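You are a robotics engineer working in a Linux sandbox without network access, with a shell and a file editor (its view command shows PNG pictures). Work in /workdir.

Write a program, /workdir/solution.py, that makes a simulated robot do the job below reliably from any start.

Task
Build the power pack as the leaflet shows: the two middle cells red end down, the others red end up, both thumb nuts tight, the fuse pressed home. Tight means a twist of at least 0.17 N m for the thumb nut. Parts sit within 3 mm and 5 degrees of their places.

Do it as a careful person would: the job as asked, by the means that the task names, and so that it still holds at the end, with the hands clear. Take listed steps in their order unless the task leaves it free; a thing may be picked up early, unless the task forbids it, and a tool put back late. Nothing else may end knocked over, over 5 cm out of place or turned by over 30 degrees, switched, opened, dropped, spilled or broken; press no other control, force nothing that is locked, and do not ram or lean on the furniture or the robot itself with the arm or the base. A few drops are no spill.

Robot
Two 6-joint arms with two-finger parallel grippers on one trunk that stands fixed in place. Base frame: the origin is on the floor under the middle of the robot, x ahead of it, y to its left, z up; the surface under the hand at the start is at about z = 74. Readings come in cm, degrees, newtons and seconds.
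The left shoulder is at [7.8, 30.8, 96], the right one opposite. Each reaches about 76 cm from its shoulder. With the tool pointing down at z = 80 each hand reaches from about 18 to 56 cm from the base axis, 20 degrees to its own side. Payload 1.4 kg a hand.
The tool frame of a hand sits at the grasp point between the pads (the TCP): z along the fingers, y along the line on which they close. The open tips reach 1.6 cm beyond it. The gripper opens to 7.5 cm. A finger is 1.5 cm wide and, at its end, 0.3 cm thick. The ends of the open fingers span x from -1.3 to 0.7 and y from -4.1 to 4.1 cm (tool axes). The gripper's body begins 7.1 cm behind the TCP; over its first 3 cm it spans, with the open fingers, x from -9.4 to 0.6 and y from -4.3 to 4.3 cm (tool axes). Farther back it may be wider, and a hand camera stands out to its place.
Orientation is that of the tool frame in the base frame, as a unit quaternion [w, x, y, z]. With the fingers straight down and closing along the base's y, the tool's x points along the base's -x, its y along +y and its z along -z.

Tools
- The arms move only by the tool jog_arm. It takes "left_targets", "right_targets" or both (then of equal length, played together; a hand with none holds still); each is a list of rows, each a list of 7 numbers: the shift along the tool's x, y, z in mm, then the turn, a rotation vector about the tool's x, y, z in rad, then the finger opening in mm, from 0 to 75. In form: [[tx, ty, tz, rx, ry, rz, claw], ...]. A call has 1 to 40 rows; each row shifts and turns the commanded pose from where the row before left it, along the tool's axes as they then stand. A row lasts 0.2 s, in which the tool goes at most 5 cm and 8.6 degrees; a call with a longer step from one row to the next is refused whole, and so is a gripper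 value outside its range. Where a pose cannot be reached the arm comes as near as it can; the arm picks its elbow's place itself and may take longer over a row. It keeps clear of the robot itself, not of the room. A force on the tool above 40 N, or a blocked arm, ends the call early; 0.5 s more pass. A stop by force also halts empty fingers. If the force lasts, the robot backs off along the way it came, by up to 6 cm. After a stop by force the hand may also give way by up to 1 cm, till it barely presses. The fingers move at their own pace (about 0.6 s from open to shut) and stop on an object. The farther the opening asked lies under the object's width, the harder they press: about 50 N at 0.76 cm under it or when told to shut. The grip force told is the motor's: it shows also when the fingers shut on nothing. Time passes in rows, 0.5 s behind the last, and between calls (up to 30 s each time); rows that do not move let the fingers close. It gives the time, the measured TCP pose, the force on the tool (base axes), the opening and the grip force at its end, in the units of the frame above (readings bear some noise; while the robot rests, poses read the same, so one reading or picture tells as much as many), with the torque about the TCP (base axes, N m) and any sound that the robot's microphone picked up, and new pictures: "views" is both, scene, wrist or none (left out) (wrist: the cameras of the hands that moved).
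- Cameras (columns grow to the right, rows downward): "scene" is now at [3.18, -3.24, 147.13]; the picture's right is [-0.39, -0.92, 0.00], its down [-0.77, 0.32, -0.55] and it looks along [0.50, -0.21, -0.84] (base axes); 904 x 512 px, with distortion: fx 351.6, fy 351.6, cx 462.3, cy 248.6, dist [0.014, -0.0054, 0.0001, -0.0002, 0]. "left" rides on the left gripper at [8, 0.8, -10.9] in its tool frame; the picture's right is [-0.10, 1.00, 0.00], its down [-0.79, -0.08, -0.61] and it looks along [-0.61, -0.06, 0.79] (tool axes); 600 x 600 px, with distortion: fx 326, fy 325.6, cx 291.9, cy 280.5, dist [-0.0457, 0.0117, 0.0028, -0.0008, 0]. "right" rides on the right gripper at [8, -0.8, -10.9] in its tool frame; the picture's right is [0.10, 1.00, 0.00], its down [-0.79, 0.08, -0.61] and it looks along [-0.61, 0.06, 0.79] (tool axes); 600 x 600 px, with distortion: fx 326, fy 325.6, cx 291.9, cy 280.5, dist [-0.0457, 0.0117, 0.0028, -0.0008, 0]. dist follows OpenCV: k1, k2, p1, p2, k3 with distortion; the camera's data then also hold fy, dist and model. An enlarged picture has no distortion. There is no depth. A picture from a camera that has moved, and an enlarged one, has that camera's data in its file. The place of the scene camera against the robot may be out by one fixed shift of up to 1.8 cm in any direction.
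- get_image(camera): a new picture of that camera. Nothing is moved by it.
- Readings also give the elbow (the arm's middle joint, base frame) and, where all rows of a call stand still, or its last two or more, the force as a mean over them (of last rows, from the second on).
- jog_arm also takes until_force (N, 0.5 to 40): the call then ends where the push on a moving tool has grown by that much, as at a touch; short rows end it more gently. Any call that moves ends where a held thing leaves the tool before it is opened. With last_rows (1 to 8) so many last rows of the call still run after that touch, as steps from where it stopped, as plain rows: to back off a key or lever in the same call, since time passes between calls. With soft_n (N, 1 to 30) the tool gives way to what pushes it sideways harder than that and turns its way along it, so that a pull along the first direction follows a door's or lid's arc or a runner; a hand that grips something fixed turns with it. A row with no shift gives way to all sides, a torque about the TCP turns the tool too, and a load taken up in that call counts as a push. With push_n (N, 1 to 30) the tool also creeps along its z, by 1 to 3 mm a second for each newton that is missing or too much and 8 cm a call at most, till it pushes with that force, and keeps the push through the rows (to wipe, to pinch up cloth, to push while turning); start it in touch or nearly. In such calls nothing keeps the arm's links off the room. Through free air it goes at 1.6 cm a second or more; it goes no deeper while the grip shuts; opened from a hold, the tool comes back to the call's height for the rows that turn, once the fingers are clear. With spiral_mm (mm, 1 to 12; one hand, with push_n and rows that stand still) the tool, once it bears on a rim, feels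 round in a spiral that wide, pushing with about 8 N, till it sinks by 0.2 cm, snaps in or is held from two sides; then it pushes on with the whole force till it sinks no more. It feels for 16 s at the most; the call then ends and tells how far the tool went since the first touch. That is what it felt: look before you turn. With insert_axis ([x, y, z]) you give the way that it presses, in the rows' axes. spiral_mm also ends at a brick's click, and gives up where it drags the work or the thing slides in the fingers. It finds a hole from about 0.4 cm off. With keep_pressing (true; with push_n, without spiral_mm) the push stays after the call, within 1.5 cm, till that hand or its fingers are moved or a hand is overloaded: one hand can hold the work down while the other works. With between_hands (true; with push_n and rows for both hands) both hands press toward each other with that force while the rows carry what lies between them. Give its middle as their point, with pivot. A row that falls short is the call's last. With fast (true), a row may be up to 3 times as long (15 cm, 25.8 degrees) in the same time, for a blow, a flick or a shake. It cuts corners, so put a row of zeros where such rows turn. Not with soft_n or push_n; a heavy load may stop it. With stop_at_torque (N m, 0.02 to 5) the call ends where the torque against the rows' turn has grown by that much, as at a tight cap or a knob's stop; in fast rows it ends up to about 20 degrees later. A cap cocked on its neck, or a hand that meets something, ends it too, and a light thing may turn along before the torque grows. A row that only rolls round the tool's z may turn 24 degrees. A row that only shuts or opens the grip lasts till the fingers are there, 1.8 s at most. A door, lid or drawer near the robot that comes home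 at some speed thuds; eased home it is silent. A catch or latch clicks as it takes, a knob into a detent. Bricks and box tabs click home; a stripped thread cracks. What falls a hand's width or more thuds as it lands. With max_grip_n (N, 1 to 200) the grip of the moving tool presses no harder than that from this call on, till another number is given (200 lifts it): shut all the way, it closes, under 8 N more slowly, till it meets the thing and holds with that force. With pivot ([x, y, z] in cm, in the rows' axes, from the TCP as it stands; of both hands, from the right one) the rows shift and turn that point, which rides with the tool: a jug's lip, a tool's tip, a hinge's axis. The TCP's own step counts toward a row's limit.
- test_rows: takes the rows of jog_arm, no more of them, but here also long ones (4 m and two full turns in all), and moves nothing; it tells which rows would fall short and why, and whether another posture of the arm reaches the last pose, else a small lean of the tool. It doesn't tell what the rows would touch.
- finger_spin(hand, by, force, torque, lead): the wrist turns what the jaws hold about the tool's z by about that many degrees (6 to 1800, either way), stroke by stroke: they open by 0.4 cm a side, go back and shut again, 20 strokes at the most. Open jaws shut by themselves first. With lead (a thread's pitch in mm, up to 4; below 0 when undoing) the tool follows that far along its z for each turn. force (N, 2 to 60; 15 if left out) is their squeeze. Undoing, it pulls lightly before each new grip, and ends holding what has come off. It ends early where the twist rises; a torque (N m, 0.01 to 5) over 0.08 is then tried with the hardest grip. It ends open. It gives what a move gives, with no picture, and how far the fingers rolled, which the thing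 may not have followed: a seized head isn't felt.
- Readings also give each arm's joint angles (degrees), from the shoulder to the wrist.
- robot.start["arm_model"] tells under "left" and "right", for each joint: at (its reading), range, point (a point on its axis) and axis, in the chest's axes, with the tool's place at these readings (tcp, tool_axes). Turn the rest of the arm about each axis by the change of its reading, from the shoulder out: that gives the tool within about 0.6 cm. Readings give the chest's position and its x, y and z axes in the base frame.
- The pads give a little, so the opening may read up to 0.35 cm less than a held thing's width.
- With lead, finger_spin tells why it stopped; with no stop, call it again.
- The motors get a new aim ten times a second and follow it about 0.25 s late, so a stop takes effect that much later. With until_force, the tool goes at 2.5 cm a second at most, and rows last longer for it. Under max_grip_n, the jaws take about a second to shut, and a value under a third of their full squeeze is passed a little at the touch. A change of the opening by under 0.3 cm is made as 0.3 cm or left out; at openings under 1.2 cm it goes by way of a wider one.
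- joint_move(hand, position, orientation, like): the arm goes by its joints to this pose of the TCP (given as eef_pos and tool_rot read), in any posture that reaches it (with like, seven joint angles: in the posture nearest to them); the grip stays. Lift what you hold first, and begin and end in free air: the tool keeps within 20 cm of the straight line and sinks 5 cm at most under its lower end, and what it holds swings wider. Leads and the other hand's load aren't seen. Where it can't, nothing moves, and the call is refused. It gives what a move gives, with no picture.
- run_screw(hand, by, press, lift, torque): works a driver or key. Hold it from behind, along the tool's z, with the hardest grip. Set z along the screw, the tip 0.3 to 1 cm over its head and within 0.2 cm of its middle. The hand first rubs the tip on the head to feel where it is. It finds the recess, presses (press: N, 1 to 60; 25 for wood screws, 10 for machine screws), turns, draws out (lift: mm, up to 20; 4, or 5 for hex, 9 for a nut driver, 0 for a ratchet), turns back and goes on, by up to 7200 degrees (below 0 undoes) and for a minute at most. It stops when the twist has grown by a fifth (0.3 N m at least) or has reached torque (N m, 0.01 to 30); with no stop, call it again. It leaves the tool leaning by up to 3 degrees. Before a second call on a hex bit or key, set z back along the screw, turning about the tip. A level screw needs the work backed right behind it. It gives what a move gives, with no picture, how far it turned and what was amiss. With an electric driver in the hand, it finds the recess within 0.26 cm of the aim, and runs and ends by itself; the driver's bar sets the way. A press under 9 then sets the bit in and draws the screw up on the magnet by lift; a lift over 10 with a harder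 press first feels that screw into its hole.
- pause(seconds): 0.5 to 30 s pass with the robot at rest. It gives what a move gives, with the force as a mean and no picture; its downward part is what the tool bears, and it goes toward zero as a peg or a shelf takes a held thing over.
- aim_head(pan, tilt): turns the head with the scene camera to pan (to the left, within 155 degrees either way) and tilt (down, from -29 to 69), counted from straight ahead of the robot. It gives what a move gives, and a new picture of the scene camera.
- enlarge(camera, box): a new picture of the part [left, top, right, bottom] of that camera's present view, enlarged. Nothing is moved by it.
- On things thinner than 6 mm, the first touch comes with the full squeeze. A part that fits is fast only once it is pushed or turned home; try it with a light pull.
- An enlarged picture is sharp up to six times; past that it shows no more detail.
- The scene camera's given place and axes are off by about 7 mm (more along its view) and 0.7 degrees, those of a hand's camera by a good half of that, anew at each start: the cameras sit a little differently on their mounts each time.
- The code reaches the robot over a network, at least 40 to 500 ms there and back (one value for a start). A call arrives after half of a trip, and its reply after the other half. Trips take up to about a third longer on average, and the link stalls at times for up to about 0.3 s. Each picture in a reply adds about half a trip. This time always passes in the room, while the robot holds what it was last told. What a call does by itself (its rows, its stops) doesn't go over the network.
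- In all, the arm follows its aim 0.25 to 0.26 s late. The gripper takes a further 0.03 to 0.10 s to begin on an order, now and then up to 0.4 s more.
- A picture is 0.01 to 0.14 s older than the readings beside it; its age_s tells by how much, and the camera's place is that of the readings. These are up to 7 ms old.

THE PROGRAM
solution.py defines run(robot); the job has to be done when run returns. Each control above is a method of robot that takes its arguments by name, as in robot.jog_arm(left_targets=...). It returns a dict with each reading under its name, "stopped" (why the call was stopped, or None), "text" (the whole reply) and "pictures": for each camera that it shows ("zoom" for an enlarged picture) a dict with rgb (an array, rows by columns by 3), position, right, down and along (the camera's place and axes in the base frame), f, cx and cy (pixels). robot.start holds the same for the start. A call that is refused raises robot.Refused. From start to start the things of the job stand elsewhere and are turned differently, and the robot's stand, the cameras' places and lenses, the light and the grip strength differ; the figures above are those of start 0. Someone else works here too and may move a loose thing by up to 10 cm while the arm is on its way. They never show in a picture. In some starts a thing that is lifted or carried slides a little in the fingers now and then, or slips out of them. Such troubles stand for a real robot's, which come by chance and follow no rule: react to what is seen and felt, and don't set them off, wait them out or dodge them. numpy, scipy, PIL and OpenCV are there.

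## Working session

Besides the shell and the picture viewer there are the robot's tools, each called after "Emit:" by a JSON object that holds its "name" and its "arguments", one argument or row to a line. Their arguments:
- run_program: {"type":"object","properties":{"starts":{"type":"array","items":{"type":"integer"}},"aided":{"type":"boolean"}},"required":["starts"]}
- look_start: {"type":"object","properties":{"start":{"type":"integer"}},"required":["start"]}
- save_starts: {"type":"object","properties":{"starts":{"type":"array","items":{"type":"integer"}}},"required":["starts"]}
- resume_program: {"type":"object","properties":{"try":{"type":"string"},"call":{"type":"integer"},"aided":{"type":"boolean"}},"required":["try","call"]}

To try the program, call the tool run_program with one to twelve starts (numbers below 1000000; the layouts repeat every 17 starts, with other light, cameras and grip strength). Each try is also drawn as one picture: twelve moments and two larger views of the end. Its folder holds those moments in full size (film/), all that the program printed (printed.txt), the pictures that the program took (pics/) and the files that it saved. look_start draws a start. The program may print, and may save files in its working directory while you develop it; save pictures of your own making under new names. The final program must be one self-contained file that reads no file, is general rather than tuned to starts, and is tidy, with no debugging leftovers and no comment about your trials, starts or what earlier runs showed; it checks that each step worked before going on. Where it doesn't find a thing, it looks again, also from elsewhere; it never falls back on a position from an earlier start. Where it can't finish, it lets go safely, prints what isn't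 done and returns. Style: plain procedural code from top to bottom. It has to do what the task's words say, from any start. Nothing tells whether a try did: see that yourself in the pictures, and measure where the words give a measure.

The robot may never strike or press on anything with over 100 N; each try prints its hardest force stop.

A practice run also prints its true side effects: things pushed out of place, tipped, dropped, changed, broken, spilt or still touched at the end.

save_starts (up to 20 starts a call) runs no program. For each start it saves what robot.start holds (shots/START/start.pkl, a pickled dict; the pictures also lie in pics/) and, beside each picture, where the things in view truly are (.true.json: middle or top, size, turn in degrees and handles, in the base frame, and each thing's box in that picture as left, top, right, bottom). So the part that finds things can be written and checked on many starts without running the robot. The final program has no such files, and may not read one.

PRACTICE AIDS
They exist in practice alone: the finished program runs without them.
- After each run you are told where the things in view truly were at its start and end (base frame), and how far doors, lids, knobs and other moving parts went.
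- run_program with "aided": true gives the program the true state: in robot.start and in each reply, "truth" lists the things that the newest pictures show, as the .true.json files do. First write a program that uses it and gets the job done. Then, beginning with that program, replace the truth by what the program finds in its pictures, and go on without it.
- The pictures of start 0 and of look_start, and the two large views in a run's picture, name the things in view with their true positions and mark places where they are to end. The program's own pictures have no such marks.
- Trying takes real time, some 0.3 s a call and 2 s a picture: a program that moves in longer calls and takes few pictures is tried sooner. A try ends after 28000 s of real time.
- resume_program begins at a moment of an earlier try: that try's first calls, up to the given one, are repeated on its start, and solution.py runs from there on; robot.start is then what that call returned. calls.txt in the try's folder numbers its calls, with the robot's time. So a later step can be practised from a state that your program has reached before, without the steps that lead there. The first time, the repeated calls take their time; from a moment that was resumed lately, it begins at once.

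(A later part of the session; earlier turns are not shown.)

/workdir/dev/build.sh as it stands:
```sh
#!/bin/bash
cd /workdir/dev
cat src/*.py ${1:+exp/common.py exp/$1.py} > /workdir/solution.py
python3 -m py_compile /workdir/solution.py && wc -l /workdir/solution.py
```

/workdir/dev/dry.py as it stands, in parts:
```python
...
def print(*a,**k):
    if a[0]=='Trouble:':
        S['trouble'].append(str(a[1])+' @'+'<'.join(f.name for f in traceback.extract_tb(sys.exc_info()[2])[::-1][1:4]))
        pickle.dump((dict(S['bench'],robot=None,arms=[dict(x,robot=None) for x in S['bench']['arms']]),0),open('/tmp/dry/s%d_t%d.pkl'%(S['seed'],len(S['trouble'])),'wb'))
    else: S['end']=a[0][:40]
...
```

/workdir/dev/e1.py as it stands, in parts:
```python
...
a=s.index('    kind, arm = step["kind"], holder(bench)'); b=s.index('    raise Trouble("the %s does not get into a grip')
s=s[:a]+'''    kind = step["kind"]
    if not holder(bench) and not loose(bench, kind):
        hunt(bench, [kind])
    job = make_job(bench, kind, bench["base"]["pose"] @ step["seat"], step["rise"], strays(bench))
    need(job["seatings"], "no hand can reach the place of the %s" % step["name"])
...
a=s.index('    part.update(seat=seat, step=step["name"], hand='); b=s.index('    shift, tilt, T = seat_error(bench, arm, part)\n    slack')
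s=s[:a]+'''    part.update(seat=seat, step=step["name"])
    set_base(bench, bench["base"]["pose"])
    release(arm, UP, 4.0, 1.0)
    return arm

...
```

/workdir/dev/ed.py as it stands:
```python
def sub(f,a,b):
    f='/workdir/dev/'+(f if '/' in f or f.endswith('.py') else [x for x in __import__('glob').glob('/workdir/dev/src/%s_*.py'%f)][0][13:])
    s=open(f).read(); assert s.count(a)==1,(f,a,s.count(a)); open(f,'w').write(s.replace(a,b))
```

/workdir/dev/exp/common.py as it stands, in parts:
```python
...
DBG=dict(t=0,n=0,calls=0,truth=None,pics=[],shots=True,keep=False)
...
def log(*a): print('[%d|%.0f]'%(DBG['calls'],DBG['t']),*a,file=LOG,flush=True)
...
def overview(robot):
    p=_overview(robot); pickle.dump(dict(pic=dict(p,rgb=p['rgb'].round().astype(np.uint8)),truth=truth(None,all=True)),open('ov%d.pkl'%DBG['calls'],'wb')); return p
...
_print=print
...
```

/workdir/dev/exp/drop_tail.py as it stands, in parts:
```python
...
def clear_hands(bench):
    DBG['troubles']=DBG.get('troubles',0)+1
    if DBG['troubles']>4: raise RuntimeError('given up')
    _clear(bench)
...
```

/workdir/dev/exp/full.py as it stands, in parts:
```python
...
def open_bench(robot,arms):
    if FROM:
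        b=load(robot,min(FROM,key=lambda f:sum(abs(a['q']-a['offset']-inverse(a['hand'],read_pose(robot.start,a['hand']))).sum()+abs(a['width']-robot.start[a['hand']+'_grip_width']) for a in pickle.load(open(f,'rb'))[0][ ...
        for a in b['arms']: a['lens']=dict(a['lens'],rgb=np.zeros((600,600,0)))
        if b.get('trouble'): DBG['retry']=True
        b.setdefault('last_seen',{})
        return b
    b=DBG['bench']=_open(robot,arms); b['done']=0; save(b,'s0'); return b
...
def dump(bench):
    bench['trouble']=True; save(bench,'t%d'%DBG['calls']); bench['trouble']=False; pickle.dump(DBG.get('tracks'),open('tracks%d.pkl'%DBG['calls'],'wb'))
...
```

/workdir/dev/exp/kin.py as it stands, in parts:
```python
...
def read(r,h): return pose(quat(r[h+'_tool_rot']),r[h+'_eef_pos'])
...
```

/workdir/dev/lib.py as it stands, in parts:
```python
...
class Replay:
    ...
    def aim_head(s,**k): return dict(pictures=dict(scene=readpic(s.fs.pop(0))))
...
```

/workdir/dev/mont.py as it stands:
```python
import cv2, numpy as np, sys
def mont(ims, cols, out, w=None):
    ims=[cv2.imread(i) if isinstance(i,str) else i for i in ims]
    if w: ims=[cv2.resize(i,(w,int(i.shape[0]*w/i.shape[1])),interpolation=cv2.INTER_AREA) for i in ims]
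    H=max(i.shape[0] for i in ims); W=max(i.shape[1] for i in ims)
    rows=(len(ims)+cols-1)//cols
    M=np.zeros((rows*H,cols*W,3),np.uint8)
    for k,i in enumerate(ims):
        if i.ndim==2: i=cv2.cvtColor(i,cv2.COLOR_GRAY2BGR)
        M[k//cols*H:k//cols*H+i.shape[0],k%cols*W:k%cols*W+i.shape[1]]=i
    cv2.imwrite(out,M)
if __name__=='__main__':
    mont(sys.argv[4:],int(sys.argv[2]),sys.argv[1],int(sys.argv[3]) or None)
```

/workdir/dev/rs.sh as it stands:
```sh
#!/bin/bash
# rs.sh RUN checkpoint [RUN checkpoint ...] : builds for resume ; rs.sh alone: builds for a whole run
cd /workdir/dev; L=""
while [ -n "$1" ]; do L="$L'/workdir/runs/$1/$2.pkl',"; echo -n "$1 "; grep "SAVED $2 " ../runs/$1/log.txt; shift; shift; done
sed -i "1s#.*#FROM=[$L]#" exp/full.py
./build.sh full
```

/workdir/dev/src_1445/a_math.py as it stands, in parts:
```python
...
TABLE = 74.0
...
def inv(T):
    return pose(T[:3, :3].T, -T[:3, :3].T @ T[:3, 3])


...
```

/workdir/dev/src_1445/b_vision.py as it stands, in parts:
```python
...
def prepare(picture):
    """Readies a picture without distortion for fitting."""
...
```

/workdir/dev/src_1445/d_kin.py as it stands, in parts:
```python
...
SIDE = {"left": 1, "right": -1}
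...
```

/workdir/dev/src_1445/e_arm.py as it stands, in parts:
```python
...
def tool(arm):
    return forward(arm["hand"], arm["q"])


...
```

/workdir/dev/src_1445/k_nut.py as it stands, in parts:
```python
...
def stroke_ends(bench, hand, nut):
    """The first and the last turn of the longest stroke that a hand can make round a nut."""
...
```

```bash
cd /workdir/dev; cat exp/full.py | cut -c1-220; grep -n "Trouble\|overview\|stroke_ends\|def print\|print=" exp/common.py dry.py dry_drop.py | cut -c1-220
```

```text
FROM=[]
_persist=persist; _open=open_bench; _run=run; _solve=solve_offsets; _find=find_missing
def solve_offsets(arms,sightings,base):
    r=_solve(arms,sightings,base); log('  calib',len(sightings),'rms %.2f'%r[1],r[0][:3,3]); return r
def find_missing(bench,picture,kinds):
    n=len(bench['things']); _find(bench,picture,kinds)
    log('  found',[(t['kind'],middle_of(t).round(1).tolist()) for t in bench['things'][n:]],'missing',missing(bench,COUNTS))
    shot(picture,[(shape_of(t),t['pose'],[]) for t in bench['things'] if np.linalg.norm(t['pose'][:3,3]-picture['frame'][:3,3])>15 and (inv(picture['frame'])@t['pose'])[2,3]>10],'find')
def open_bench(robot,arms):
    if FROM:
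        b=load(robot,min(FROM,key=lambda f:sum(abs(a['q']-a['offset']-inverse(a['hand'],read_pose(robot.start,a['hand']))).sum()+abs(a['width']-robot.start[a['hand']+'_grip_width']) for a in pickle.load(open(f,'rb'))[0][
        for a in b['arms']: a['lens']=dict(a['lens'],rgb=np.zeros((600,600,0)))
        if b.get('trouble'): DBG['retry']=True
        b.setdefault('last_seen',{})
        return b
    b=DBG['bench']=_open(robot,arms); b['done']=0; save(b,'s0'); return b
def persist(bench,action,*d):
    if DBG.get('skip'): DBG['skip']-=1; return True
    if DBG.pop('retry',0): bench['trouble']=False; clear_hands(bench); survey(bench); holder(bench) or hunt(bench,missing(bench,PARTS),False)
    log('==',action.__name__,d and d[0]['name']); ok=_persist(bench,action,*d)
    if ok: bench['done']+=1; save(bench,'s%d'%bench['done'])
    return ok
def dump(bench):
    bench['trouble']=True; save(bench,'t%d'%DBG['calls']); bench['trouble']=False; pickle.dump(DBG.get('tracks'),open('tracks%d.pkl'%DBG['calls'],'wb'))
def run(robot):
    try: _run(Spy(robot))
    except Exception:
        import traceback; log(traceback.format_exc()); _print(traceback.format_exc()[-500:])
        if DBG.get('bench'): dump(DBG['bench'])
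_make_arm=make_arm
def make_arm(robot,hand): return None if FROM else _make_arm(robot,hand)
exp/common.py:101:_overview=overview
exp/common.py:102:def overview(robot):
exp/common.py:103:    p=_overview(robot); pickle.dump(dict(pic=dict(p,rgb=p['rgb'].round().astype(np.uint8)),truth=truth(None,all=True)),open('ov%d.pkl'%DBG['calls'],'wb')); return p
exp/common.py:113:_print=print
exp/common.py:114:def print(*a,**k):
exp/common.py:115:    if 'file' not in k and a and a[0]=='Trouble:':
dry.py:46:def print(*a,**k):
dry.py:47:    if a[0]=='Trouble:':
```

```bash
cd /workdir/dev; sed -n 100,125p exp/common.py | cut -c1-260; sed -n 40,56p dry.py | cut -c1-260; grep -n "def survey\|def overview" dry*.py lib.py t_*.py
```

```text
    return b
_overview=overview
def overview(robot):
    p=_overview(robot); pickle.dump(dict(pic=dict(p,rgb=p['rgb'].round().astype(np.uint8)),truth=truth(None,all=True)),open('ov%d.pkl'%DBG['calls'],'wb')); return p
def seat_miss(bench,arm,seat):
    P=inv(bench['base']['pose'])@tool(arm)@arm['hold']
    return np.r_[P[:3,3]-seat[:3,3],np.degrees(rotvec(P[:3,:3]@seat[:3,:3].T))].round(2)
_enter=enter
def enter(bench,arm,step,seat,shift):
    ok=_enter(bench,arm,step,seat,shift); log(' ENTER',step['name'],np.round(shift,2),ok,seat_miss(bench,arm,seat),arm['reply'][arm['hand']+'_force']); return ok
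_sink=sink
def sink(bench,arm,seat):
    ok=_sink(bench,arm,seat); log(' SINK',ok,seat_miss(bench,arm,seat),arm['reply'][arm['hand']+'_force']); return ok
_print=print
def print(*a,**k):
    if 'file' not in k and a and a[0]=='Trouble:':
        log('TROUBLE',*a[1:]); import traceback; log('   at',' < '.join('%s'%f.name for f in traceback.extract_tb(sys.exc_info()[2])[::-1] if f.name not in('g','need')))
        if DBG.get('bench'): dump(DBG['bench'])
        return _print('[%.0f] T:'%DBG['t'],str(a[1])[:70])
    _print(*a,**k)
_trim=trim
def trim(arm,goal,span,within):
    c,s=steering(arm,goal); log('   trim',(c*np.linalg.norm(s-np.outer(s[:,1],s[2]/s[2,1]),axis=0))[[0,3]],c[5].round(2)); return _trim(arm,goal,span,within)
_seat_error=seat_error
def seat_error(bench,arm,part):
    DBG['fits']=[]; r=_seat_error(bench,arm,part); log(' SEAT',part['kind'],r[0],'tilt %.1f'%r[1],[round(f[0],2) for f in DBG['fits']]); return r
def seat_part(b,step):
    for a in b['arms']: a['snap_heard']=True
    _seat(b,step); S['log'][-1]+='.'
_route=route
def route(b,arm,q):
    t=time.process_time(); r=_route(b,arm,q); S['route']+=time.process_time()-t; return r
def print(*a,**k):
    if a[0]=='Trouble:':
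        S['trouble'].append(str(a[1])+' @'+'<'.join(f.name for f in traceback.extract_tb(sys.exc_info()[2])[::-1][1:4]))
        pickle.dump((dict(S['bench'],robot=None,arms=[dict(x,robot=None) for x in S['bench']['arms']]),0),open('/tmp/dry/s%d_t%d.pkl'%(S['seed'],len(S['trouble'])),'wb'))
    else: S['end']=a[0][:40]
def shuffle(b,rng):
    def ok(t,T,m):
        body=moved(kind_body(t['kind']),T); others=[o for o in b['things'] if o is not t and not (o['kind']==SUPPORT.get(t['kind']) and t.get('on'))]
        fp=footprint(corners_of(shape_of(t),T)); d=distance_from(1-b['bare'])
        if d[fp>0].min()<.5 or T[0,3]>66: return False
        return all(distance_from(footprint(corners_of(shape_of(o),o['pose'])))[fp>0].min()>m for o in others)
dry.py:24:def survey(*a): pass
```

```bash
cd /workdir/dev; cat > /tmp/e.py <<'E'
from ed import sub
sub('g','''def overview(robot):
    """One sharp picture of the bench, pieced together from enlargements of the head's view."""
    wide = robot.aim_head(pan=-8, tilt=52)["pictures"]["scene"]''','''def overview(robot, gaze):
    """One sharp picture of the bench, pieced together from enlargements of the head's view."""
    wide = robot.aim_head(**gaze)["pictures"]["scene"]''')
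sub('g','''+ [(72, 0, TABLE + 30)])
''','''+ [(72, 0, TABLE + 30)])
GAZES = [dict(pan=-8, tilt=52), dict(pan=2, tilt=46), dict(pan=-18, tilt=57)]
''')
sub('m','def open_bench(robot, arms):','def open_bench(robot, arms, gaze):')
sub('m','picture = prepare(overview(robot))','picture = prepare(overview(robot, gaze))')
sub('m','''things=[base], head_error=base["pose"] @ inv(seen[0]),''','''things=[base], gaze=gaze, head_error=base["pose"] @ inv(seen[0]),''')
sub('m','overview(bench["robot"]))','overview(bench["robot"], bench["gaze"]))')
sub('m','''        except (Trouble, bench["robot"].Refused) as trouble:
            print("Trouble:", trouble)
            for grip''','''        except Exception as trouble:
            print("Trouble:", trouble)
            for grip''')
sub('m','''        except (Trouble, bench["robot"].Refused) as trouble:
            print("Trouble:", trouble)

''','''        except Exception as trouble:
            print("Trouble:", trouble)

''')
sub('m','''    for _ in range(3):
        try:
            bench = bench or open_bench(robot, arms)
        except Trouble as trouble:''','''    for gaze in GAZES:
        try:
            bench = bench or open_bench(robot, arms, gaze)
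        except Exception as trouble:''')
sub('k','''def stroke_ends(bench, hand, nut):
    """The first and the last turn of the longest stroke that a hand can make round a nut."""''','''def stroke_ends(bench, hand, nut, margin=6):
    """The first and the last turn of the longest stroke that a hand can make round a nut, by margin inside the joints' limits."""''')
sub('k','for z in (0, 2.5)) > 6 and','for z in (0, 2.5)) > margin and')
sub('k','np.ptp(stroke_ends(bench, a["hand"], nut)) -','np.ptp(stroke_ends(bench, a["hand"], nut, 9)) -')
E
PYTHONPATH=. python3 /tmp/e.py
sed -i 's/^def overview(robot):/def overview(robot,gaze):/; s/p=_overview(robot);/p=_overview(robot,gaze);/' exp/common.py
sed -i "s/^def open_bench(robot,arms):/def open_bench(robot,arms,gaze):/; s/_open(robot,arms)/_open(robot,arms,gaze)/; s/b.setdefault('last_seen',{})/b.setdefault('last_seen',{}); b.setdefault('gaze',GAZES[0])/" exp/full.py
sed -i "s/^def open_bench(robot,arms):/def open_bench(robot,arms,gaze):/" dry.py; grep -n "def open_bench" dry*.py
sed -i "s/raise RuntimeError('given up')/raise SystemExit/" exp/drop_tail.py
sed -i "s/    except Exception:/    except (Exception,SystemExit):/" exp/full.py
python3 - <<'E'
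s=open('exp/common.py').read()
s=s.replace("        if DBG.get('bench'): dump(DBG['bench'])\n        return _print('[%.0f] T:'","        if not isinstance(a[1],Trouble): log('ODD EXCEPTION',traceback.format_exc()); _print('ODD',type(a[1]))\n        if DBG.get('bench'): dump(DBG['bench'])\n        return _print('[%.0f] T:'")
open('exp/common.py','w').write(s)
E
./rs.sh; (OMP_NUM_THREADS=1 timeout 560 python3 dry.py 0-8 > /tmp/d1.txt 2>&1 &  OMP_NUM_THREADS=1 timeout 560 python3 dry.py 9-16 > /tmp/d2.txt 2>&1; wait); cut -c1-100 /tmp/d1.txt /tmp/d2.txt
```

```text
dry.py:63:def open_bench(robot,arms,gaze):
2691 /workdir/solution.py
0 The pack is built. cpu 18 (route 2) sim 964 room 18 24
1 The pack is built. cpu 16 (route 2) sim 995 room 16 25
2 The pack is built. cpu 20 (route 2) sim 1079 room 11 22
3 The pack is built. cpu 17 (route 2) sim 875 room 10 21
4 The pack is built. cpu 32 (route 2) sim 928 room 17 23
5 The pack is built. cpu 36 (route 2) sim 973 room 9 24
6 The pack is built. cpu 29 (route 2) sim 1009 room 13 25
7 The pack is built. cpu 25 (route 2) sim 948 room 7 24
8 The pack is built. cpu 20 (route 2) sim 937 room 14 23
9 The pack is built. cpu 16 (route 2) sim 889 room 17 20
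10 The pack is built. cpu 40 (route 3) sim 1041 room 8 28
11 The pack is built. cpu 29 (route 2) sim 1020 room 13 26
12 The pack is built. cpu 30 (route 3) sim 961 room 17 24
13 The pack is built. cpu 24 (route 3) sim 984 room 19 25
14 The pack is built. cpu 16 (route 3) sim 896 room 14 20
15 The pack is built. cpu 32 (route 2) sim 1002 room 13  Rce0v Lnu0v Lnu0v Rba30 [36,-2,87 a0.5] Rce
    T1 x1 drag fuse
16 The pack is built. cpu 17 (route 2) sim 890 room 10 23
```

```bash
cd /workdir/dev; cat > /tmp/e.py <<'E'
from ed import sub
sub('k','''    arm = max(bench["arms"], key=lambda a: np.ptp(stroke_ends(bench, a["hand"], nut, 9)) - np.linalg.norm(tool(a) - nut["pose"]))
''','''    strokes = {hand: np.mean([np.ptp(stroke_ends(bench, hand, nut, margin)) for margin in (6, 9)]) for hand in SIDE}
    arm = max(bench["arms"], key=lambda a: strokes[a["hand"]] - np.linalg.norm(tool(a) - nut["pose"]))
''')
E
PYTHONPATH=. python3 /tmp/e.py; ./rs.sh; OMP_NUM_THREADS=1 python3 dry.py 2; cp -r src src_1620
```

```text
2692 /workdir/solution.py
2 The pack is built. cpu 21 (route 3) sim 903 room 11 22
```

Emit:
{"name": "run_program", "arguments": {
  "starts": [2011,2012,2013,2014,2015,2016,2017,2018,2019,2020,2021,2022]
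}}

```text
start 2011: the program ran to its end; ended at 1474 s after 625 calls; force stops 0; side effects: none; picture: runs/057_start2011/film.png
truly, at the start (base frame, cm): pack base middle [59.9, -2.5, 78.9], turned -84.0 degrees; cell middle [64.8, 15.1, 77.2], turned -48.0 degrees; cell middle [60.2, 14.7, 77.2], turned -79.0 degrees; cell middle [54.9, 12.1, 77.6], turned -90.0 degrees; cell middle [40.7, 24.1, 77.2], turned 64.0 degrees; cell middle [49.5, 16.7, 77.6], turned -90.0 degrees; cell middle [34.2, 7.6, 77.2], turned 117.0 degrees; spacer frame middle [34.4, 18.6, 74.4], turned 93.0 degrees; wide contact cap middle [40.8, -28.7, 74.6], turned -71.0 degrees; narrow contact cap middle [54.2, -36.0, 74.6], turned 173.0 degrees; protection board middle [41.7, 9.5, 75.4], turned 76.0 degrees; thumb nut middle [43.4, -10.7, 74.7], turned -44.0 degrees; thumb nut middle [41.1, -15.8, 74.7], turned -126.0 degrees; fuse middle [34.0, -13.0, 74.4], turned -175.0 degrees; blue plug middle [38.1, 41.5, 74.6], turned -90.0 degrees; white plug middle [37.9, 37.0, 74.6], turned -90.0 degrees
truly, at the end (base frame, cm): pack base middle [40.7, -4.2, 78.9], turned -81.0 degrees; cell middle [39.5, -7.1, 78.5], turned -112.0 degrees; cell middle [38.7, -1.7, 78.5], turned -130.0 degrees; cell middle [42.4, -4.0, 78.5], turned -62.0 degrees; cell middle [42.0, -1.3, 78.5], turned -167.0 degrees; cell middle [39.0, -4.4, 78.5], turned 93.0 degrees; spacer frame middle [40.7, -4.2, 80.6], turned 99.0 degrees; wide contact cap middle [40.6, -2.8, 81.7], turned 98.0 degrees; narrow contact cap middle [41.1, -6.9, 81.7], turned -82.0 degrees; protection board middle [40.7, -4.2, 82.4], turned -81.0 degrees; thumb nut middle [41.6, -9.7, 83.3], turned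 150.0 degrees; thumb nut middle [39.9, 1.4, 83.3], turned 33.0 degrees; fuse middle [40.7, -4.3, 84.3], turned 98.0 degrees; blue plug middle [38.1, 41.5, 74.6], turned -90.0 degrees; white plug middle [37.9, 37.0, 74.6], turned -90.0 degrees; purple plug middle [38.2, 32.5, 74.5], turned -90.0 degrees
[732] T: a place is out of the right arm's reach
The pack is built.

start 2012: the program ran to its end; ended at 1469 s after 646 calls; force stops 0; side effects: none; picture: runs/057_start2012/film.png
truly, at the start (base frame, cm): pack base middle [50.5, -1.5, 78.9], turned -90.0 degrees; cell middle [59.9, 24.2, 77.2], turned 49.0 degrees; cell middle [54.9, 16.7, 77.6], turned -90.0 degrees; cell middle [59.3, -2.8, 77.2], turned 88.0 degrees; cell middle [47.3, 24.7, 77.2], turned -94.0 degrees; cell middle [49.5, 16.7, 77.6], turned -90.0 degrees; cell middle [34.6, -8.1, 77.2], turned -60.0 degrees; spacer frame middle [37.7, 16.3, 74.4], turned -115.0 degrees; wide contact cap middle [61.3, -9.6, 74.6], turned 108.0 degrees; narrow contact cap middle [35.8, -21.8, 74.6], turned 117.0 degrees; protection board middle [51.5, -19.0, 76.2], turned -97.0 degrees; thumb nut middle [35.7, 1.8, 74.7], turned 167.0 degrees; thumb nut middle [40.4, 1.3, 74.7], turned -76.0 degrees; fuse middle [42.7, -22.0, 74.4], turned -153.0 degrees; blue plug middle [38.1, 41.5, 74.6], turned -90.0 degrees; white plug middle [37.9, 37.0, 74.6], turned -90.0 degrees
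truly, at the end (base frame, cm): pack base middle [38.6, -4.3, 78.9], turned -101.0 degrees; cell middle [39.8, -7.2, 78.5], turned -33.0 degrees; cell middle [37.5, -1.3, 78.5], turned 176.0 degrees; cell middle [36.5, -6.7, 78.5], turned 164.0 degrees; cell middle [36.9, -4.0, 78.5], turned 115.0 degrees; spacer frame middle [38.6, -4.3, 80.6], turned -101.0 degrees; wide contact cap middle [38.9, -3.0, 81.7], turned 78.0 degrees; narrow contact cap middle [38.2, -7.0, 81.7], turned -101.0 degrees; protection board middle [38.7, -4.3, 82.4], turned -101.0 degrees; thumb nut middle [37.6, -9.8, 83.3], turned -162.0 degrees; thumb nut middle [39.7, 1.2, 83.3], turned 71.0 degrees; fuse middle [38.7, -4.4, 84.3], turned 79.0 degrees; blue plug middle [38.1, 41.5, 74.6], turned -90.0 degrees; white plug middle [37.9, 37.0, 74.6], turned -90.0 degrees; purple plug middle [38.2, 32.5, 74.5], turned -90.0 degrees; pink plug middle [38.2, 28.0, 74.5], turned -90.0 degrees
[746] T: the nut is not where it was
The pack is built.

start 2013: the program ran to its end; ended at 705 s after 396 calls; force stops 0; side effects: none; picture: runs/057_start2013/film.png
truly, at the start (base frame, cm): pack base middle [49.7, -0.4, 78.9], turned -82.0 degrees; cell middle [62.8, 22.2, 77.2], turned -151.0 degrees; cell middle [56.6, 17.2, 77.6], turned -86.0 degrees; cell middle [60.2, 6.7, 77.2], turned -150.0 degrees; cell middle [50.9, 21.4, 77.6], turned -86.0 degrees; cell middle [51.2, 16.8, 77.6], turned -86.0 degrees; cell middle [40.1, 0.2, 77.2], turned -159.0 degrees; spacer frame middle [41.0, 17.1, 74.4], turned -87.0 degrees; wide contact cap middle [39.7, -23.7, 74.6], turned -51.0 degrees; narrow contact cap middle [33.8, 10.0, 74.6], turned -9.0 degrees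; protection board middle [58.7, -32.3, 75.4], turned -124.0 degrees; thumb nut middle [35.8, -10.3, 74.7], turned 106.0 degrees; thumb nut middle [36.6, -4.4, 74.7], turned -88.0 degrees; fuse middle [39.3, -15.6, 74.4], turned -76.0 degrees; pink plug middle [38.1, 28.0, 74.5], turned -90.0 degrees; purple plug middle [38.1, 32.5, 74.5], turned -90.0 degrees
truly, at the end (base frame, cm): pack base middle [49.7, -0.4, 78.9], turned -82.0 degrees; cell middle [51.8, -2.8, 78.5], turned 166.0 degrees; cell middle [47.7, 2.1, 78.5], turned 159.0 degrees; cell middle [48.4, -3.3, 78.5], turned 141.0 degrees; cell middle [48.0, -0.6, 78.5], turned -38.0 degrees; cell middle [51.0, 2.5, 78.5], turned -60.0 degrees; cell middle [51.4, -0.1, 78.5], turned 117.0 degrees; spacer frame middle [49.7, -0.3, 80.6], turned -82.0 degrees; wide contact cap middle [49.5, 1.0, 81.7], turned -82.0 degrees; narrow contact cap middle [50.1, -3.1, 81.7], turned -82.0 degrees; protection board middle [49.6, -0.4, 82.4], turned -82.0 degrees; thumb nut middle [48.9, 5.2, 83.9], turned 43.0 degrees; thumb nut middle [36.6, -4.4, 74.7], turned -88.0 degrees; fuse middle [39.3, -15.6, 74.4], turned -76.0 degrees; blue plug middle [38.1, 41.5, 74.6], turned -90.0 degrees; white plug middle [37.9, 37.0, 74.6], turned -90.0 degrees
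[660] T: no hand has room to turn the nut
[672] T: no hand has room to turn the nut
[678] T: no hand has room to turn the nut
[683] T: no hand has room to turn the nut
[689] T: no hand has room to turn the nut
[695] T: no hand has room to turn the nut
[700] T: no hand has room to turn the nut
Not done: tighten the thumb nut 1, fit the thumb nut 2, tighten the thumb nut 2, fit the fuse

start 2014: the program ran to its end; ended at 1601 s after 611 calls; force stops 0; side effects: none; picture: runs/057_start2014/film.png
truly, at the start (base frame, cm): pack base middle [45.5, -1.5, 78.9], turned -90.0 degrees; cell middle [60.0, 15.3, 77.2], turned 19.0 degrees; cell middle [49.9, 16.7, 77.6], turned -90.0 degrees; cell middle [59.7, 7.4, 77.2], turned 151.0 degrees; cell middle [45.0, 26.3, 77.2], turned 175.0 degrees; cell middle [44.5, 16.7, 77.6], turned -90.0 degrees; cell middle [35.8, 0.7, 77.2], turned 41.0 degrees; spacer frame middle [34.3, 22.3, 74.4], turned 178.0 degrees; wide contact cap middle [56.1, -14.3, 74.6], turned -17.0 degrees; narrow contact cap middle [35.9, -24.1, 74.6], turned 45.0 degrees; protection board middle [55.3, -31.1, 75.4], turned -88.0 degrees; thumb nut middle [31.6, -13.9, 74.7], turned 46.0 degrees; thumb nut middle [32.9, -7.8, 74.7], turned 83.0 degrees; fuse middle [36.5, -34.6, 74.4], turned 116.0 degrees; board rest middle [47.2, -22.2, 75.0], turned -90.0 degrees; cell holder middle [47.2, 16.7, 74.8], turned -90.0 degrees
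truly, at the end (base frame, cm): pack base middle [36.0, -0.7, 78.9], turned -115.0 degrees; cell middle [36.4, -3.9, 78.5], turned -51.0 degrees; cell middle [38.7, 1.0, 78.5], turned 160.0 degrees; cell middle [33.3, -2.4, 78.5], turned 63.0 degrees; cell middle [34.5, 0.0, 78.5], turned 63.0 degrees; cell middle [35.6, 2.4, 78.5], turned 154.0 degrees; cell middle [37.6, -1.4, 78.5], turned -159.0 degrees; spacer frame middle [35.9, -0.7, 80.6], turned 65.0 degrees; wide contact cap middle [36.5, 0.5, 81.7], turned 65.0 degrees; narrow contact cap middle [34.9, -3.1, 81.7], turned 65.0 degrees; protection board middle [36.0, -0.7, 82.4], turned -115.0 degrees; thumb nut middle [33.6, -5.8, 83.3], turned -7.0 degrees; thumb nut middle [38.3, 4.4, 83.3], turned 61.0 degrees; fuse middle [36.0, -0.7, 84.3], turned 65.0 degrees; blue plug middle [33.1, 41.5, 74.6], turned -90.0 degrees; white plug middle [32.9, 37.0, 74.6], turned -90.0 degrees
[659] T: the board is not where it was
The pack is built.

start 2015: the program ran to its end; ended at 1300 s after 533 calls; force stops 0; side effects: none; picture: runs/057_start2015/film.png
truly, at the start (base frame, cm): pack base middle [36.7, -3.4, 78.9], turned -87.0 degrees; cell middle [38.5, 26.1, 77.2], turned 122.0 degrees; cell middle [44.0, 13.4, 77.6], turned -102.0 degrees; cell middle [43.1, 8.9, 77.6], turned -102.0 degrees; cell middle [39.7, 19.0, 77.6], turned -102.0 degrees; cell middle [38.7, 14.5, 77.6], turned -102.0 degrees; cell middle [25.5, -0.2, 77.2], turned 32.0 degrees; spacer frame middle [23.7, 17.6, 74.4], turned -92.0 degrees; wide contact cap middle [47.0, -7.0, 74.6], turned 167.0 degrees; narrow contact cap middle [29.0, -15.9, 74.6], turned 83.0 degrees; protection board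 middle [35.0, -40.3, 75.4], turned -60.0 degrees; thumb nut middle [20.6, 3.2, 74.7], turned -110.0 degrees; thumb nut middle [30.3, -27.0, 74.7], turned 180.0 degrees; fuse middle [47.7, -25.0, 74.4], turned -97.0 degrees; board rest middle [37.2, -22.2, 75.0], turned -90.0 degrees; cell holder middle [41.4, 13.9, 74.8], turned -102.0 degrees
truly, at the end (base frame, cm): pack base middle [36.2, -3.4, 78.9], turned -118.0 degrees; cell middle [37.8, -4.2, 78.5], turned 124.0 degrees; cell middle [33.5, -5.0, 78.5], turned 145.0 degrees; cell middle [36.0, -0.2, 78.5], turned -106.0 degrees; cell middle [36.4, -6.6, 78.5], turned 170.0 degrees; cell middle [34.7, -2.6, 78.5], turned 114.0 degrees; cell middle [39.0, -1.9, 78.5], turned 125.0 degrees; spacer frame middle [36.2, -3.4, 80.6], turned -118.0 degrees; wide contact cap middle [36.8, -2.2, 81.7], turned -118.0 degrees; narrow contact cap middle [35.0, -5.7, 81.7], turned 62.0 degrees; protection board middle [36.2, -3.4, 82.4], turned -118.0 degrees; thumb nut middle [33.6, -8.4, 83.3], turned -114.0 degrees; thumb nut middle [38.8, 1.5, 83.3], turned -180.0 degrees; fuse middle [36.2, -3.5, 84.3], turned 62.0 degrees; blue plug middle [23.1, 41.5, 74.6], turned -90.0 degrees; white plug middle [22.9, 37.0, 74.6], turned -90.0 degrees
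[847] T: the nut is not where it was
[888] T: something has slipped out of the right hand
The pack is built.

start 2016: the program ran to its end; ended at 1592 s after 700 calls; force stops 0; side effects: none; picture: runs/057_start2016/film.png
truly, at the start (base frame, cm): pack base middle [56.0, 1.4, 78.9], turned 165.0 degrees; cell middle [64.7, 24.5, 77.2], turned -93.0 degrees; cell middle [53.6, 16.0, 77.6], turned -90.0 degrees; cell middle [53.6, 11.4, 77.6], turned -90.0 degrees; cell middle [40.7, 22.5, 77.2], turned 8.0 degrees; cell middle [48.2, 16.0, 77.6], turned -90.0 degrees; cell middle [43.5, -9.7, 77.2], turned 118.0 degrees; spacer frame middle [37.6, 12.7, 74.4], turned -105.0 degrees; wide contact cap middle [39.1, -16.8, 74.6], turned 149.0 degrees; narrow contact cap middle [42.2, -26.6, 74.6], turned -54.0 degrees; protection board middle [62.3, -18.2, 75.4], turned -89.0 degrees; thumb nut middle [42.3, -2.7, 74.7], turned -41.0 degrees; thumb nut middle [37.1, -0.8, 74.7], turned 178.0 degrees; fuse middle [34.0, -24.7, 74.4], turned -119.0 degrees; blue plug middle [38.1, 41.5, 74.6], turned -90.0 degrees; white plug middle [37.9, 37.0, 74.6], turned -90.0 degrees
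truly, at the end (base frame, cm): pack base middle [41.1, -14.5, 78.9], turned -139.0 degrees; cell middle [38.0, -15.0, 78.5], turned 141.0 degrees; cell middle [40.3, -17.6, 78.5], turned -83.0 degrees; cell middle [42.1, -11.5, 78.5], turned -99.0 degrees; cell middle [42.3, -15.8, 78.5], turned -43.0 degrees; cell middle [40.0, -13.2, 78.5], turned -60.0 degrees; spacer frame middle [41.1, -14.5, 80.6], turned -139.0 degrees; wide contact cap middle [42.2, -13.6, 81.7], turned -139.0 degrees; narrow contact cap middle [39.1, -16.3, 81.7], turned 41.0 degrees; protection board middle [41.1, -14.5, 82.4], turned -139.0 degrees; thumb nut middle [45.3, -10.8, 83.3], turned 168.0 degrees; thumb nut middle [36.9, -18.2, 83.3], turned 50.0 degrees; fuse middle [41.1, -14.5, 84.3], turned 41.0 degrees; blue plug middle [38.1, 41.5, 74.6], turned -90.0 degrees; white plug middle [37.9, 37.0, 74.6], turned -90.0 degrees; purple plug middle [38.2, 32.5, 74.5], turned -90.0 degrees
[136] T: something has slipped out of the right hand
[540] T: a place is out of the left arm's reach
[551] T: a place is out of the left arm's reach
[588] T: the fingers do not get round the cell
[1122] T: the nut is not where it was
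The pack is built.

start 2017: the program ran to its end; ended at 1444 s after 579 calls; force stops 0; side effects: none; picture: runs/057_start2017/film.png
truly, at the start (base frame, cm): pack base middle [55.7, 0.2, 78.9], turned -167.0 degrees; cell middle [64.0, 22.7, 77.2], turned -36.0 degrees; cell middle [57.3, 16.5, 77.6], turned -98.0 degrees; cell middle [56.6, 12.0, 77.6], turned -98.0 degrees; cell middle [52.6, 21.8, 77.6], turned -98.0 degrees; cell middle [51.9, 17.3, 77.6], turned -98.0 degrees; cell middle [37.3, -0.4, 77.2], turned 151.0 degrees; spacer frame middle [40.7, 14.6, 74.4], turned -93.0 degrees; wide contact cap middle [44.6, -20.4, 74.6], turned 151.0 degrees; narrow contact cap middle [61.6, -13.4, 74.6], turned 8.0 degrees; protection board middle [43.7, -32.9, 75.4], turned -72.0 degrees; thumb nut middle [33.7, -24.3, 74.7], turned 82.0 degrees; thumb nut middle [38.2, -6.4, 74.7], turned -63.0 degrees; fuse middle [48.3, -16.4, 74.4], turned 114.0 degrees; pink plug middle [38.2, 28.0, 74.5], turned -90.0 degrees; purple plug middle [38.2, 32.5, 74.5], turned -90.0 degrees
truly, at the end (base frame, cm): pack base middle [41.5, -13.5, 78.9], turned -122.0 degrees; cell middle [38.7, -14.8, 78.5], turned -138.0 degrees; cell middle [44.4, -12.1, 78.5], turned -171.0 degrees; cell middle [41.6, -10.3, 78.5], turned -103.0 degrees; cell middle [40.1, -12.5, 78.5], turned 8.0 degrees; cell middle [41.6, -16.7, 78.5], turned 2.0 degrees; cell middle [43.0, -14.4, 78.5], turned -152.0 degrees; spacer frame middle [41.6, -13.5, 80.6], turned -122.0 degrees; wide contact cap middle [42.2, -12.3, 81.7], turned 58.0 degrees; narrow contact cap middle [40.1, -15.8, 81.7], turned 57.0 degrees; protection board middle [41.6, -13.4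, 82.4], turned -122.0 degrees; thumb nut middle [38.6, -18.2, 83.3], turned -170.0 degrees; thumb nut middle [44.5, -8.7, 83.3], turned -13.0 degrees; fuse middle [41.6, -13.4, 84.3], turned -122.0 degrees; blue plug middle [38.1, 41.5, 74.6], turned -90.0 degrees; white plug middle [37.9, 37.0, 74.6], turned -90.0 degrees
The pack is built.

start 2018: the program ran to its end; ended at 1341 s after 567 calls; force stops 0; side effects: none; picture: runs/057_start2018/film.png
truly, at the start (base frame, cm): pack base middle [46.6, -2.9, 78.9], turned -95.0 degrees; cell middle [59.2, 20.4, 77.2], turned -17.0 degrees; cell middle [50.8, 16.9, 77.6], turned -60.0 degrees; cell middle [58.1, 2.8, 77.2], turned -175.0 degrees; cell middle [43.8, 18.3, 77.6], turned -60.0 degrees; cell middle [46.1, 14.3, 77.6], turned -60.0 degrees; cell middle [35.0, 3.2, 77.2], turned -18.0 degrees; spacer frame middle [33.0, 17.9, 74.4], turned -99.0 degrees; wide contact cap middle [36.8, -23.0, 74.6], turned -159.0 degrees; narrow contact cap middle [57.3, -2.8, 74.6], turned 3.0 degrees; protection board middle [50.8, -23.0, 75.9], turned 164.0 degrees; thumb nut middle [30.7, -12.0, 74.7], turned 113.0 degrees; thumb nut middle [35.8, -13.3, 74.7], turned 83.0 degrees; fuse middle [39.6, -35.6, 74.4], turned -25.0 degrees; blue plug middle [33.1, 41.5, 74.6], turned -90.0 degrees; white plug middle [32.9, 37.0, 74.6], turned -90.0 degrees
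truly, at the end (base frame, cm): pack base middle [38.4, -2.8, 78.9], turned -138.0 degrees; cell middle [37.5, -5.8, 78.5], turned -144.0 degrees; cell middle [39.3, 0.3, 78.5], turned -114.0 degrees; cell middle [35.2, -3.2, 78.5], turned 74.0 degrees; cell middle [39.5, -4.1, 78.5], turned 35.0 degrees; cell middle [37.3, -1.5, 78.5], turned 81.0 degrees; cell middle [41.5, -2.3, 78.5], turned -66.0 degrees; spacer frame middle [38.4, -2.8, 80.6], turned -139.0 degrees; wide contact cap middle [39.4, -1.9, 81.7], turned -139.0 degrees; narrow contact cap middle [36.3, -4.6, 81.7], turned 42.0 degrees; protection board middle [38.4, -2.8, 82.4], turned -139.0 degrees; thumb nut middle [42.5, 0.9, 83.3], turned -133.0 degrees; thumb nut middle [34.2, -6.5, 83.3], turned 130.0 degrees; fuse middle [38.4, -2.8, 84.3], turned 41.0 degrees; blue plug middle [33.1, 41.5, 74.6], turned -90.0 degrees; white plug middle [32.9, 37.0, 74.6], turned -90.0 degrees
The pack is built.

start 2019: the program ran to its end; ended at 1707 s after 817 calls; force stops 0; side effects: none; picture: runs/057_start2019/film.png
truly, at the start (base frame, cm): pack base middle [49.9, -5.7, 78.9], turned -135.0 degrees; cell middle [57.5, 10.1, 77.2], turned -85.0 degrees; cell middle [49.3, 12.3, 77.6], turned -94.0 degrees; cell middle [49.0, 7.7, 77.6], turned -94.0 degrees; cell middle [44.3, 17.3, 77.6], turned -94.0 degrees; cell middle [43.9, 12.7, 77.6], turned -94.0 degrees; cell middle [29.2, -7.6, 77.2], turned 85.0 degrees; spacer frame middle [31.3, 9.0, 74.4], turned -100.0 degrees; wide contact cap middle [31.2, -38.9, 74.6], turned -83.0 degrees; protection board middle [35.8, -23.8, 75.4], turned -116.0 degrees; thumb nut middle [35.5, -2.7, 74.7], turned -9.0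 degrees; thumb nut middle [37.7, -11.8, 74.7], turned 175.0 degrees; fuse middle [54.1, -18.3, 74.4], turned 7.0 degrees; blue plug middle [33.1, 36.5, 74.6], turned -90.0 degrees; white plug middle [32.9, 32.0, 74.6], turned -90.0 degrees; purple plug middle [33.2, 27.5, 74.5], turned -90.0 degrees
truly, at the end (base frame, cm): pack base middle [39.9, -6.8, 78.9], turned -112.0 degrees; cell middle [37.3, -8.7, 78.5], turned -178.0 degrees; cell middle [39.4, -3.6, 78.5], turned -123.0 degrees; cell middle [40.5, -9.9, 78.5], turned -91.0 degrees; cell middle [38.3, -6.1, 78.5], turned -48.0 degrees; cell middle [41.5, -7.5, 78.5], turned -84.0 degrees; spacer frame middle [39.9, -6.8, 80.6], turned -112.0 degrees; wide contact cap middle [40.4, -5.6, 81.7], turned 67.0 degrees; narrow contact cap middle [38.9, -9.3, 81.7], turned 67.0 degrees; protection board middle [39.9, -6.8, 82.4], turned -112.0 degrees; thumb nut middle [37.8, -12.0, 83.3], turned -123.0 degrees; thumb nut middle [42.0, -1.6, 83.3], turned 32.0 degrees; fuse middle [39.9, -6.8, 84.3], turned 67.0 degrees; blue plug middle [33.1, 36.5, 74.6], turned -90.0 degrees; white plug middle [32.9, 32.0, 74.6], turned -90.0 degrees; purple plug middle [33.2, 27.5, 74.5], turned -90.0 degrees
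[876] T: the thumb nut 1 does not go into its place
[1069] T: the thumb nut 1 does not go into its place
The pack is built.

start 2020: the program ran to its end; ended at 1281 s after 542 calls; force stops 0; side effects: none; picture: runs/057_start2020/film.png
truly, at the start (base frame, cm): pack base middle [34.4, -0.1, 78.9], turned -90.0 degrees; cell middle [47.2, 15.1, 77.2], turned -154.0 degrees; cell middle [43.3, 15.0, 77.2], turned -141.0 degrees; cell middle [46.4, 4.1, 77.2], turned 58.0 degrees; cell middle [34.7, 21.7, 77.6], turned -90.0 degrees; cell middle [34.7, 17.1, 77.6], turned -90.0 degrees; cell middle [34.7, 12.5, 77.6], turned -90.0 degrees; spacer frame middle [22.6, 15.0, 74.4], turned -74.0 degrees; wide contact cap middle [37.4, -33.6, 74.6], turned 98.0 degrees; narrow contact cap middle [45.1, -4.2, 74.6], turned -157.0 degrees; protection board middle [34.6, -20.3, 76.2], turned -31.0 degrees; thumb nut middle [21.2, -2.6, 74.7], turned -70.0 degrees; thumb nut middle [23.1, -7.1, 74.7], turned -83.0 degrees; fuse middle [22.2, -30.8, 74.4], turned -86.0 degrees; board rest middle [32.8, -19.5, 75.0], turned -101.0 degrees; cell holder middle [37.4, 17.1, 74.8], turned -90.0 degrees
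truly, at the end (base frame, cm): pack base middle [35.0, 0.3, 78.9], turned -98.0 degrees; cell middle [36.2, -2.7, 78.5], turned -163.0 degrees; cell middle [33.7, 3.2, 78.5], turned 108.0 degrees; cell middle [32.9, -2.1, 78.5], turned 8.0 degrees; cell middle [36.7, 0.0, 78.5], turned 51.0 degrees; cell middle [33.3, 0.5, 78.5], turned -67.0 degrees; cell middle [37.0, 2.7, 78.5], turned -136.0 degrees; spacer frame middle [35.0, 0.2, 80.6], turned -98.0 degrees; wide contact cap middle [35.1, 1.6, 81.7], turned -99.0 degrees; narrow contact cap middle [34.6, -2.4, 81.7], turned -98.0 degrees; protection board middle [35.0, 0.3, 82.4], turned -98.0 degrees; thumb nut middle [34.2, -5.3, 83.3], turned -155.0 degrees; thumb nut middle [35.7, 5.8, 83.3], turned 19.0 degrees; fuse middle [35.0, 0.3, 84.3], turned 82.0 degrees; blue plug middle [23.1, 41.5, 74.6], turned -90.0 degrees; white plug middle [22.9, 37.0, 74.6], turned -90.0 degrees
The pack is built.

start 2021: the program ran to its end; ended at 1429 s after 619 calls; force stops 0; side effects: none; picture: runs/057_start2021/film.png
truly, at the start (base frame, cm): pack base middle [59.4, -2.3, 78.9], turned 86.0 degrees; cell middle [64.8, 12.4, 77.2], turned -142.0 degrees; cell middle [56.6, 16.4, 77.6], turned -109.0 degrees; cell middle [55.1, 12.0, 77.6], turned -109.0 degrees; cell middle [52.9, 22.5, 77.6], turned -109.0 degrees; cell middle [51.4, 18.1, 77.6], turned -109.0 degrees; cell middle [37.8, -7.4, 77.2], turned -51.0 degrees; spacer frame middle [41.4, 16.1, 74.4], turned -88.0 degrees; wide contact cap middle [37.5, -16.1, 74.6], turned -53.0 degrees; narrow contact cap middle [37.6, -23.7, 74.6], turned 103.0 degrees; protection board middle [50.4, -39.9, 75.4], turned -39.0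 degrees; thumb nut middle [49.6, 2.5, 74.7], turned -15.0 degrees; thumb nut middle [44.9, 3.9, 74.7], turned -62.0 degrees; fuse middle [53.4, -14.6, 74.6], turned 14.0 degrees; blue plug middle [38.1, 41.5, 74.6], turned -90.0 degrees; white plug middle [37.9, 37.0, 74.6], turned -90.0 degrees
truly, at the end (base frame, cm): pack base middle [37.2, -0.2, 78.9], turned 68.0 degrees; cell middle [36.6, 2.9, 78.5], turned 57.0 degrees; cell middle [37.7, -3.3, 78.5], turned 130.0 degrees; cell middle [34.7, -2.1, 78.5], turned -86.0 degrees; cell middle [35.6, 0.4, 78.5], turned -114.0 degrees; spacer frame middle [37.2, -0.2, 80.6], turned -111.0 degrees; wide contact cap middle [36.7, -1.5, 81.7], turned 68.0 degrees; narrow contact cap middle [38.2, 2.3, 81.7], turned 69.0 degrees; protection board middle [37.3, -0.2, 82.4], turned 68.0 degrees; thumb nut middle [35.1, -5.4, 83.3], turned 147.0 degrees; thumb nut middle [39.3, 5.0, 83.3], turned -59.0 degrees; fuse middle [37.3, -0.3, 84.3], turned 67.0 degrees; blue plug middle [38.1, 41.5, 74.6], turned -90.0 degrees; white plug middle [37.9, 37.0, 74.6], turned -90.0 degrees; purple plug middle [38.2, 32.5, 74.5], turned -90.0 degrees; pink plug middle [38.2, 28.0, 74.5], turned -90.0 degrees
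[468] T: the fingers do not get round the cell
The pack is built.

start 2022: the program ran to its end; ended at 1217 s after 519 calls; force stops 0; side effects: none; picture: runs/057_start2022/film.png
truly, at the start (base frame, cm): pack base middle [51.8, -2.5, 78.9], turned -134.0 degrees; cell middle [55.4, 15.1, 77.2], turned -79.0 degrees; cell middle [49.0, 17.8, 77.6], turned -92.0 degrees; cell middle [48.9, 13.2, 77.6], turned -92.0 degrees; cell middle [43.7, 22.6, 77.6], turned -92.0 degrees; cell middle [43.6, 18.0, 77.6], turned -92.0 degrees; cell middle [31.2, -0.1, 77.2], turned 94.0 degrees; spacer frame middle [30.9, 10.5, 74.4], turned -93.0 degrees; wide contact cap middle [48.8, -38.0, 74.6], turned 151.0 degrees; narrow contact cap middle [33.1, -37.5, 74.6], turned 166.0 degrees; protection board middle [55.8, -21.8, 75.4], turned -85.0 degrees; thumb nut middle [40.0, -23.3, 74.7], turned -134.0 degrees; thumb nut middle [38.3, 5.2, 74.7], turned -71.0 degrees; fuse middle [30.7, -29.3, 74.4], turned 133.0 degrees; blue plug middle [33.1, 41.5, 74.6], turned -90.0 degrees; white plug middle [32.9, 37.0, 74.6], turned -90.0 degrees
truly, at the end (base frame, cm): pack base middle [37.4, -5.7, 78.9], turned -171.0 degrees; cell middle [40.3, -6.9, 78.5], turned -107.0 degrees; cell middle [34.5, -4.5, 78.5], turned -74.0 degrees; cell middle [35.0, -7.8, 78.5], turned 1.0 degrees; cell middle [39.8, -3.6, 78.5], turned 30.0 degrees; cell middle [37.2, -4.0, 78.5], turned -134.0 degrees; cell middle [37.7, -7.4, 78.5], turned -167.0 degrees; spacer frame middle [37.4, -5.7, 80.6], turned -171.0 degrees; wide contact cap middle [38.8, -5.4, 81.7], turned -171.0 degrees; narrow contact cap middle [34.7, -6.1, 81.7], turned -171.0 degrees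; protection board middle [37.5, -5.7, 82.4], turned -170.0 degrees; thumb nut middle [42.9, -4.8, 83.3], turned 34.0 degrees; thumb nut middle [31.9, -6.6, 83.3], turned -148.0 degrees; fuse middle [37.5, -5.7, 84.3], turned -171.0 degrees; blue plug middle [33.1, 41.5, 74.6], turned -90.0 degrees; white plug middle [32.9, 37.0, 74.6], turned -90.0 degrees
The pack is built.
```

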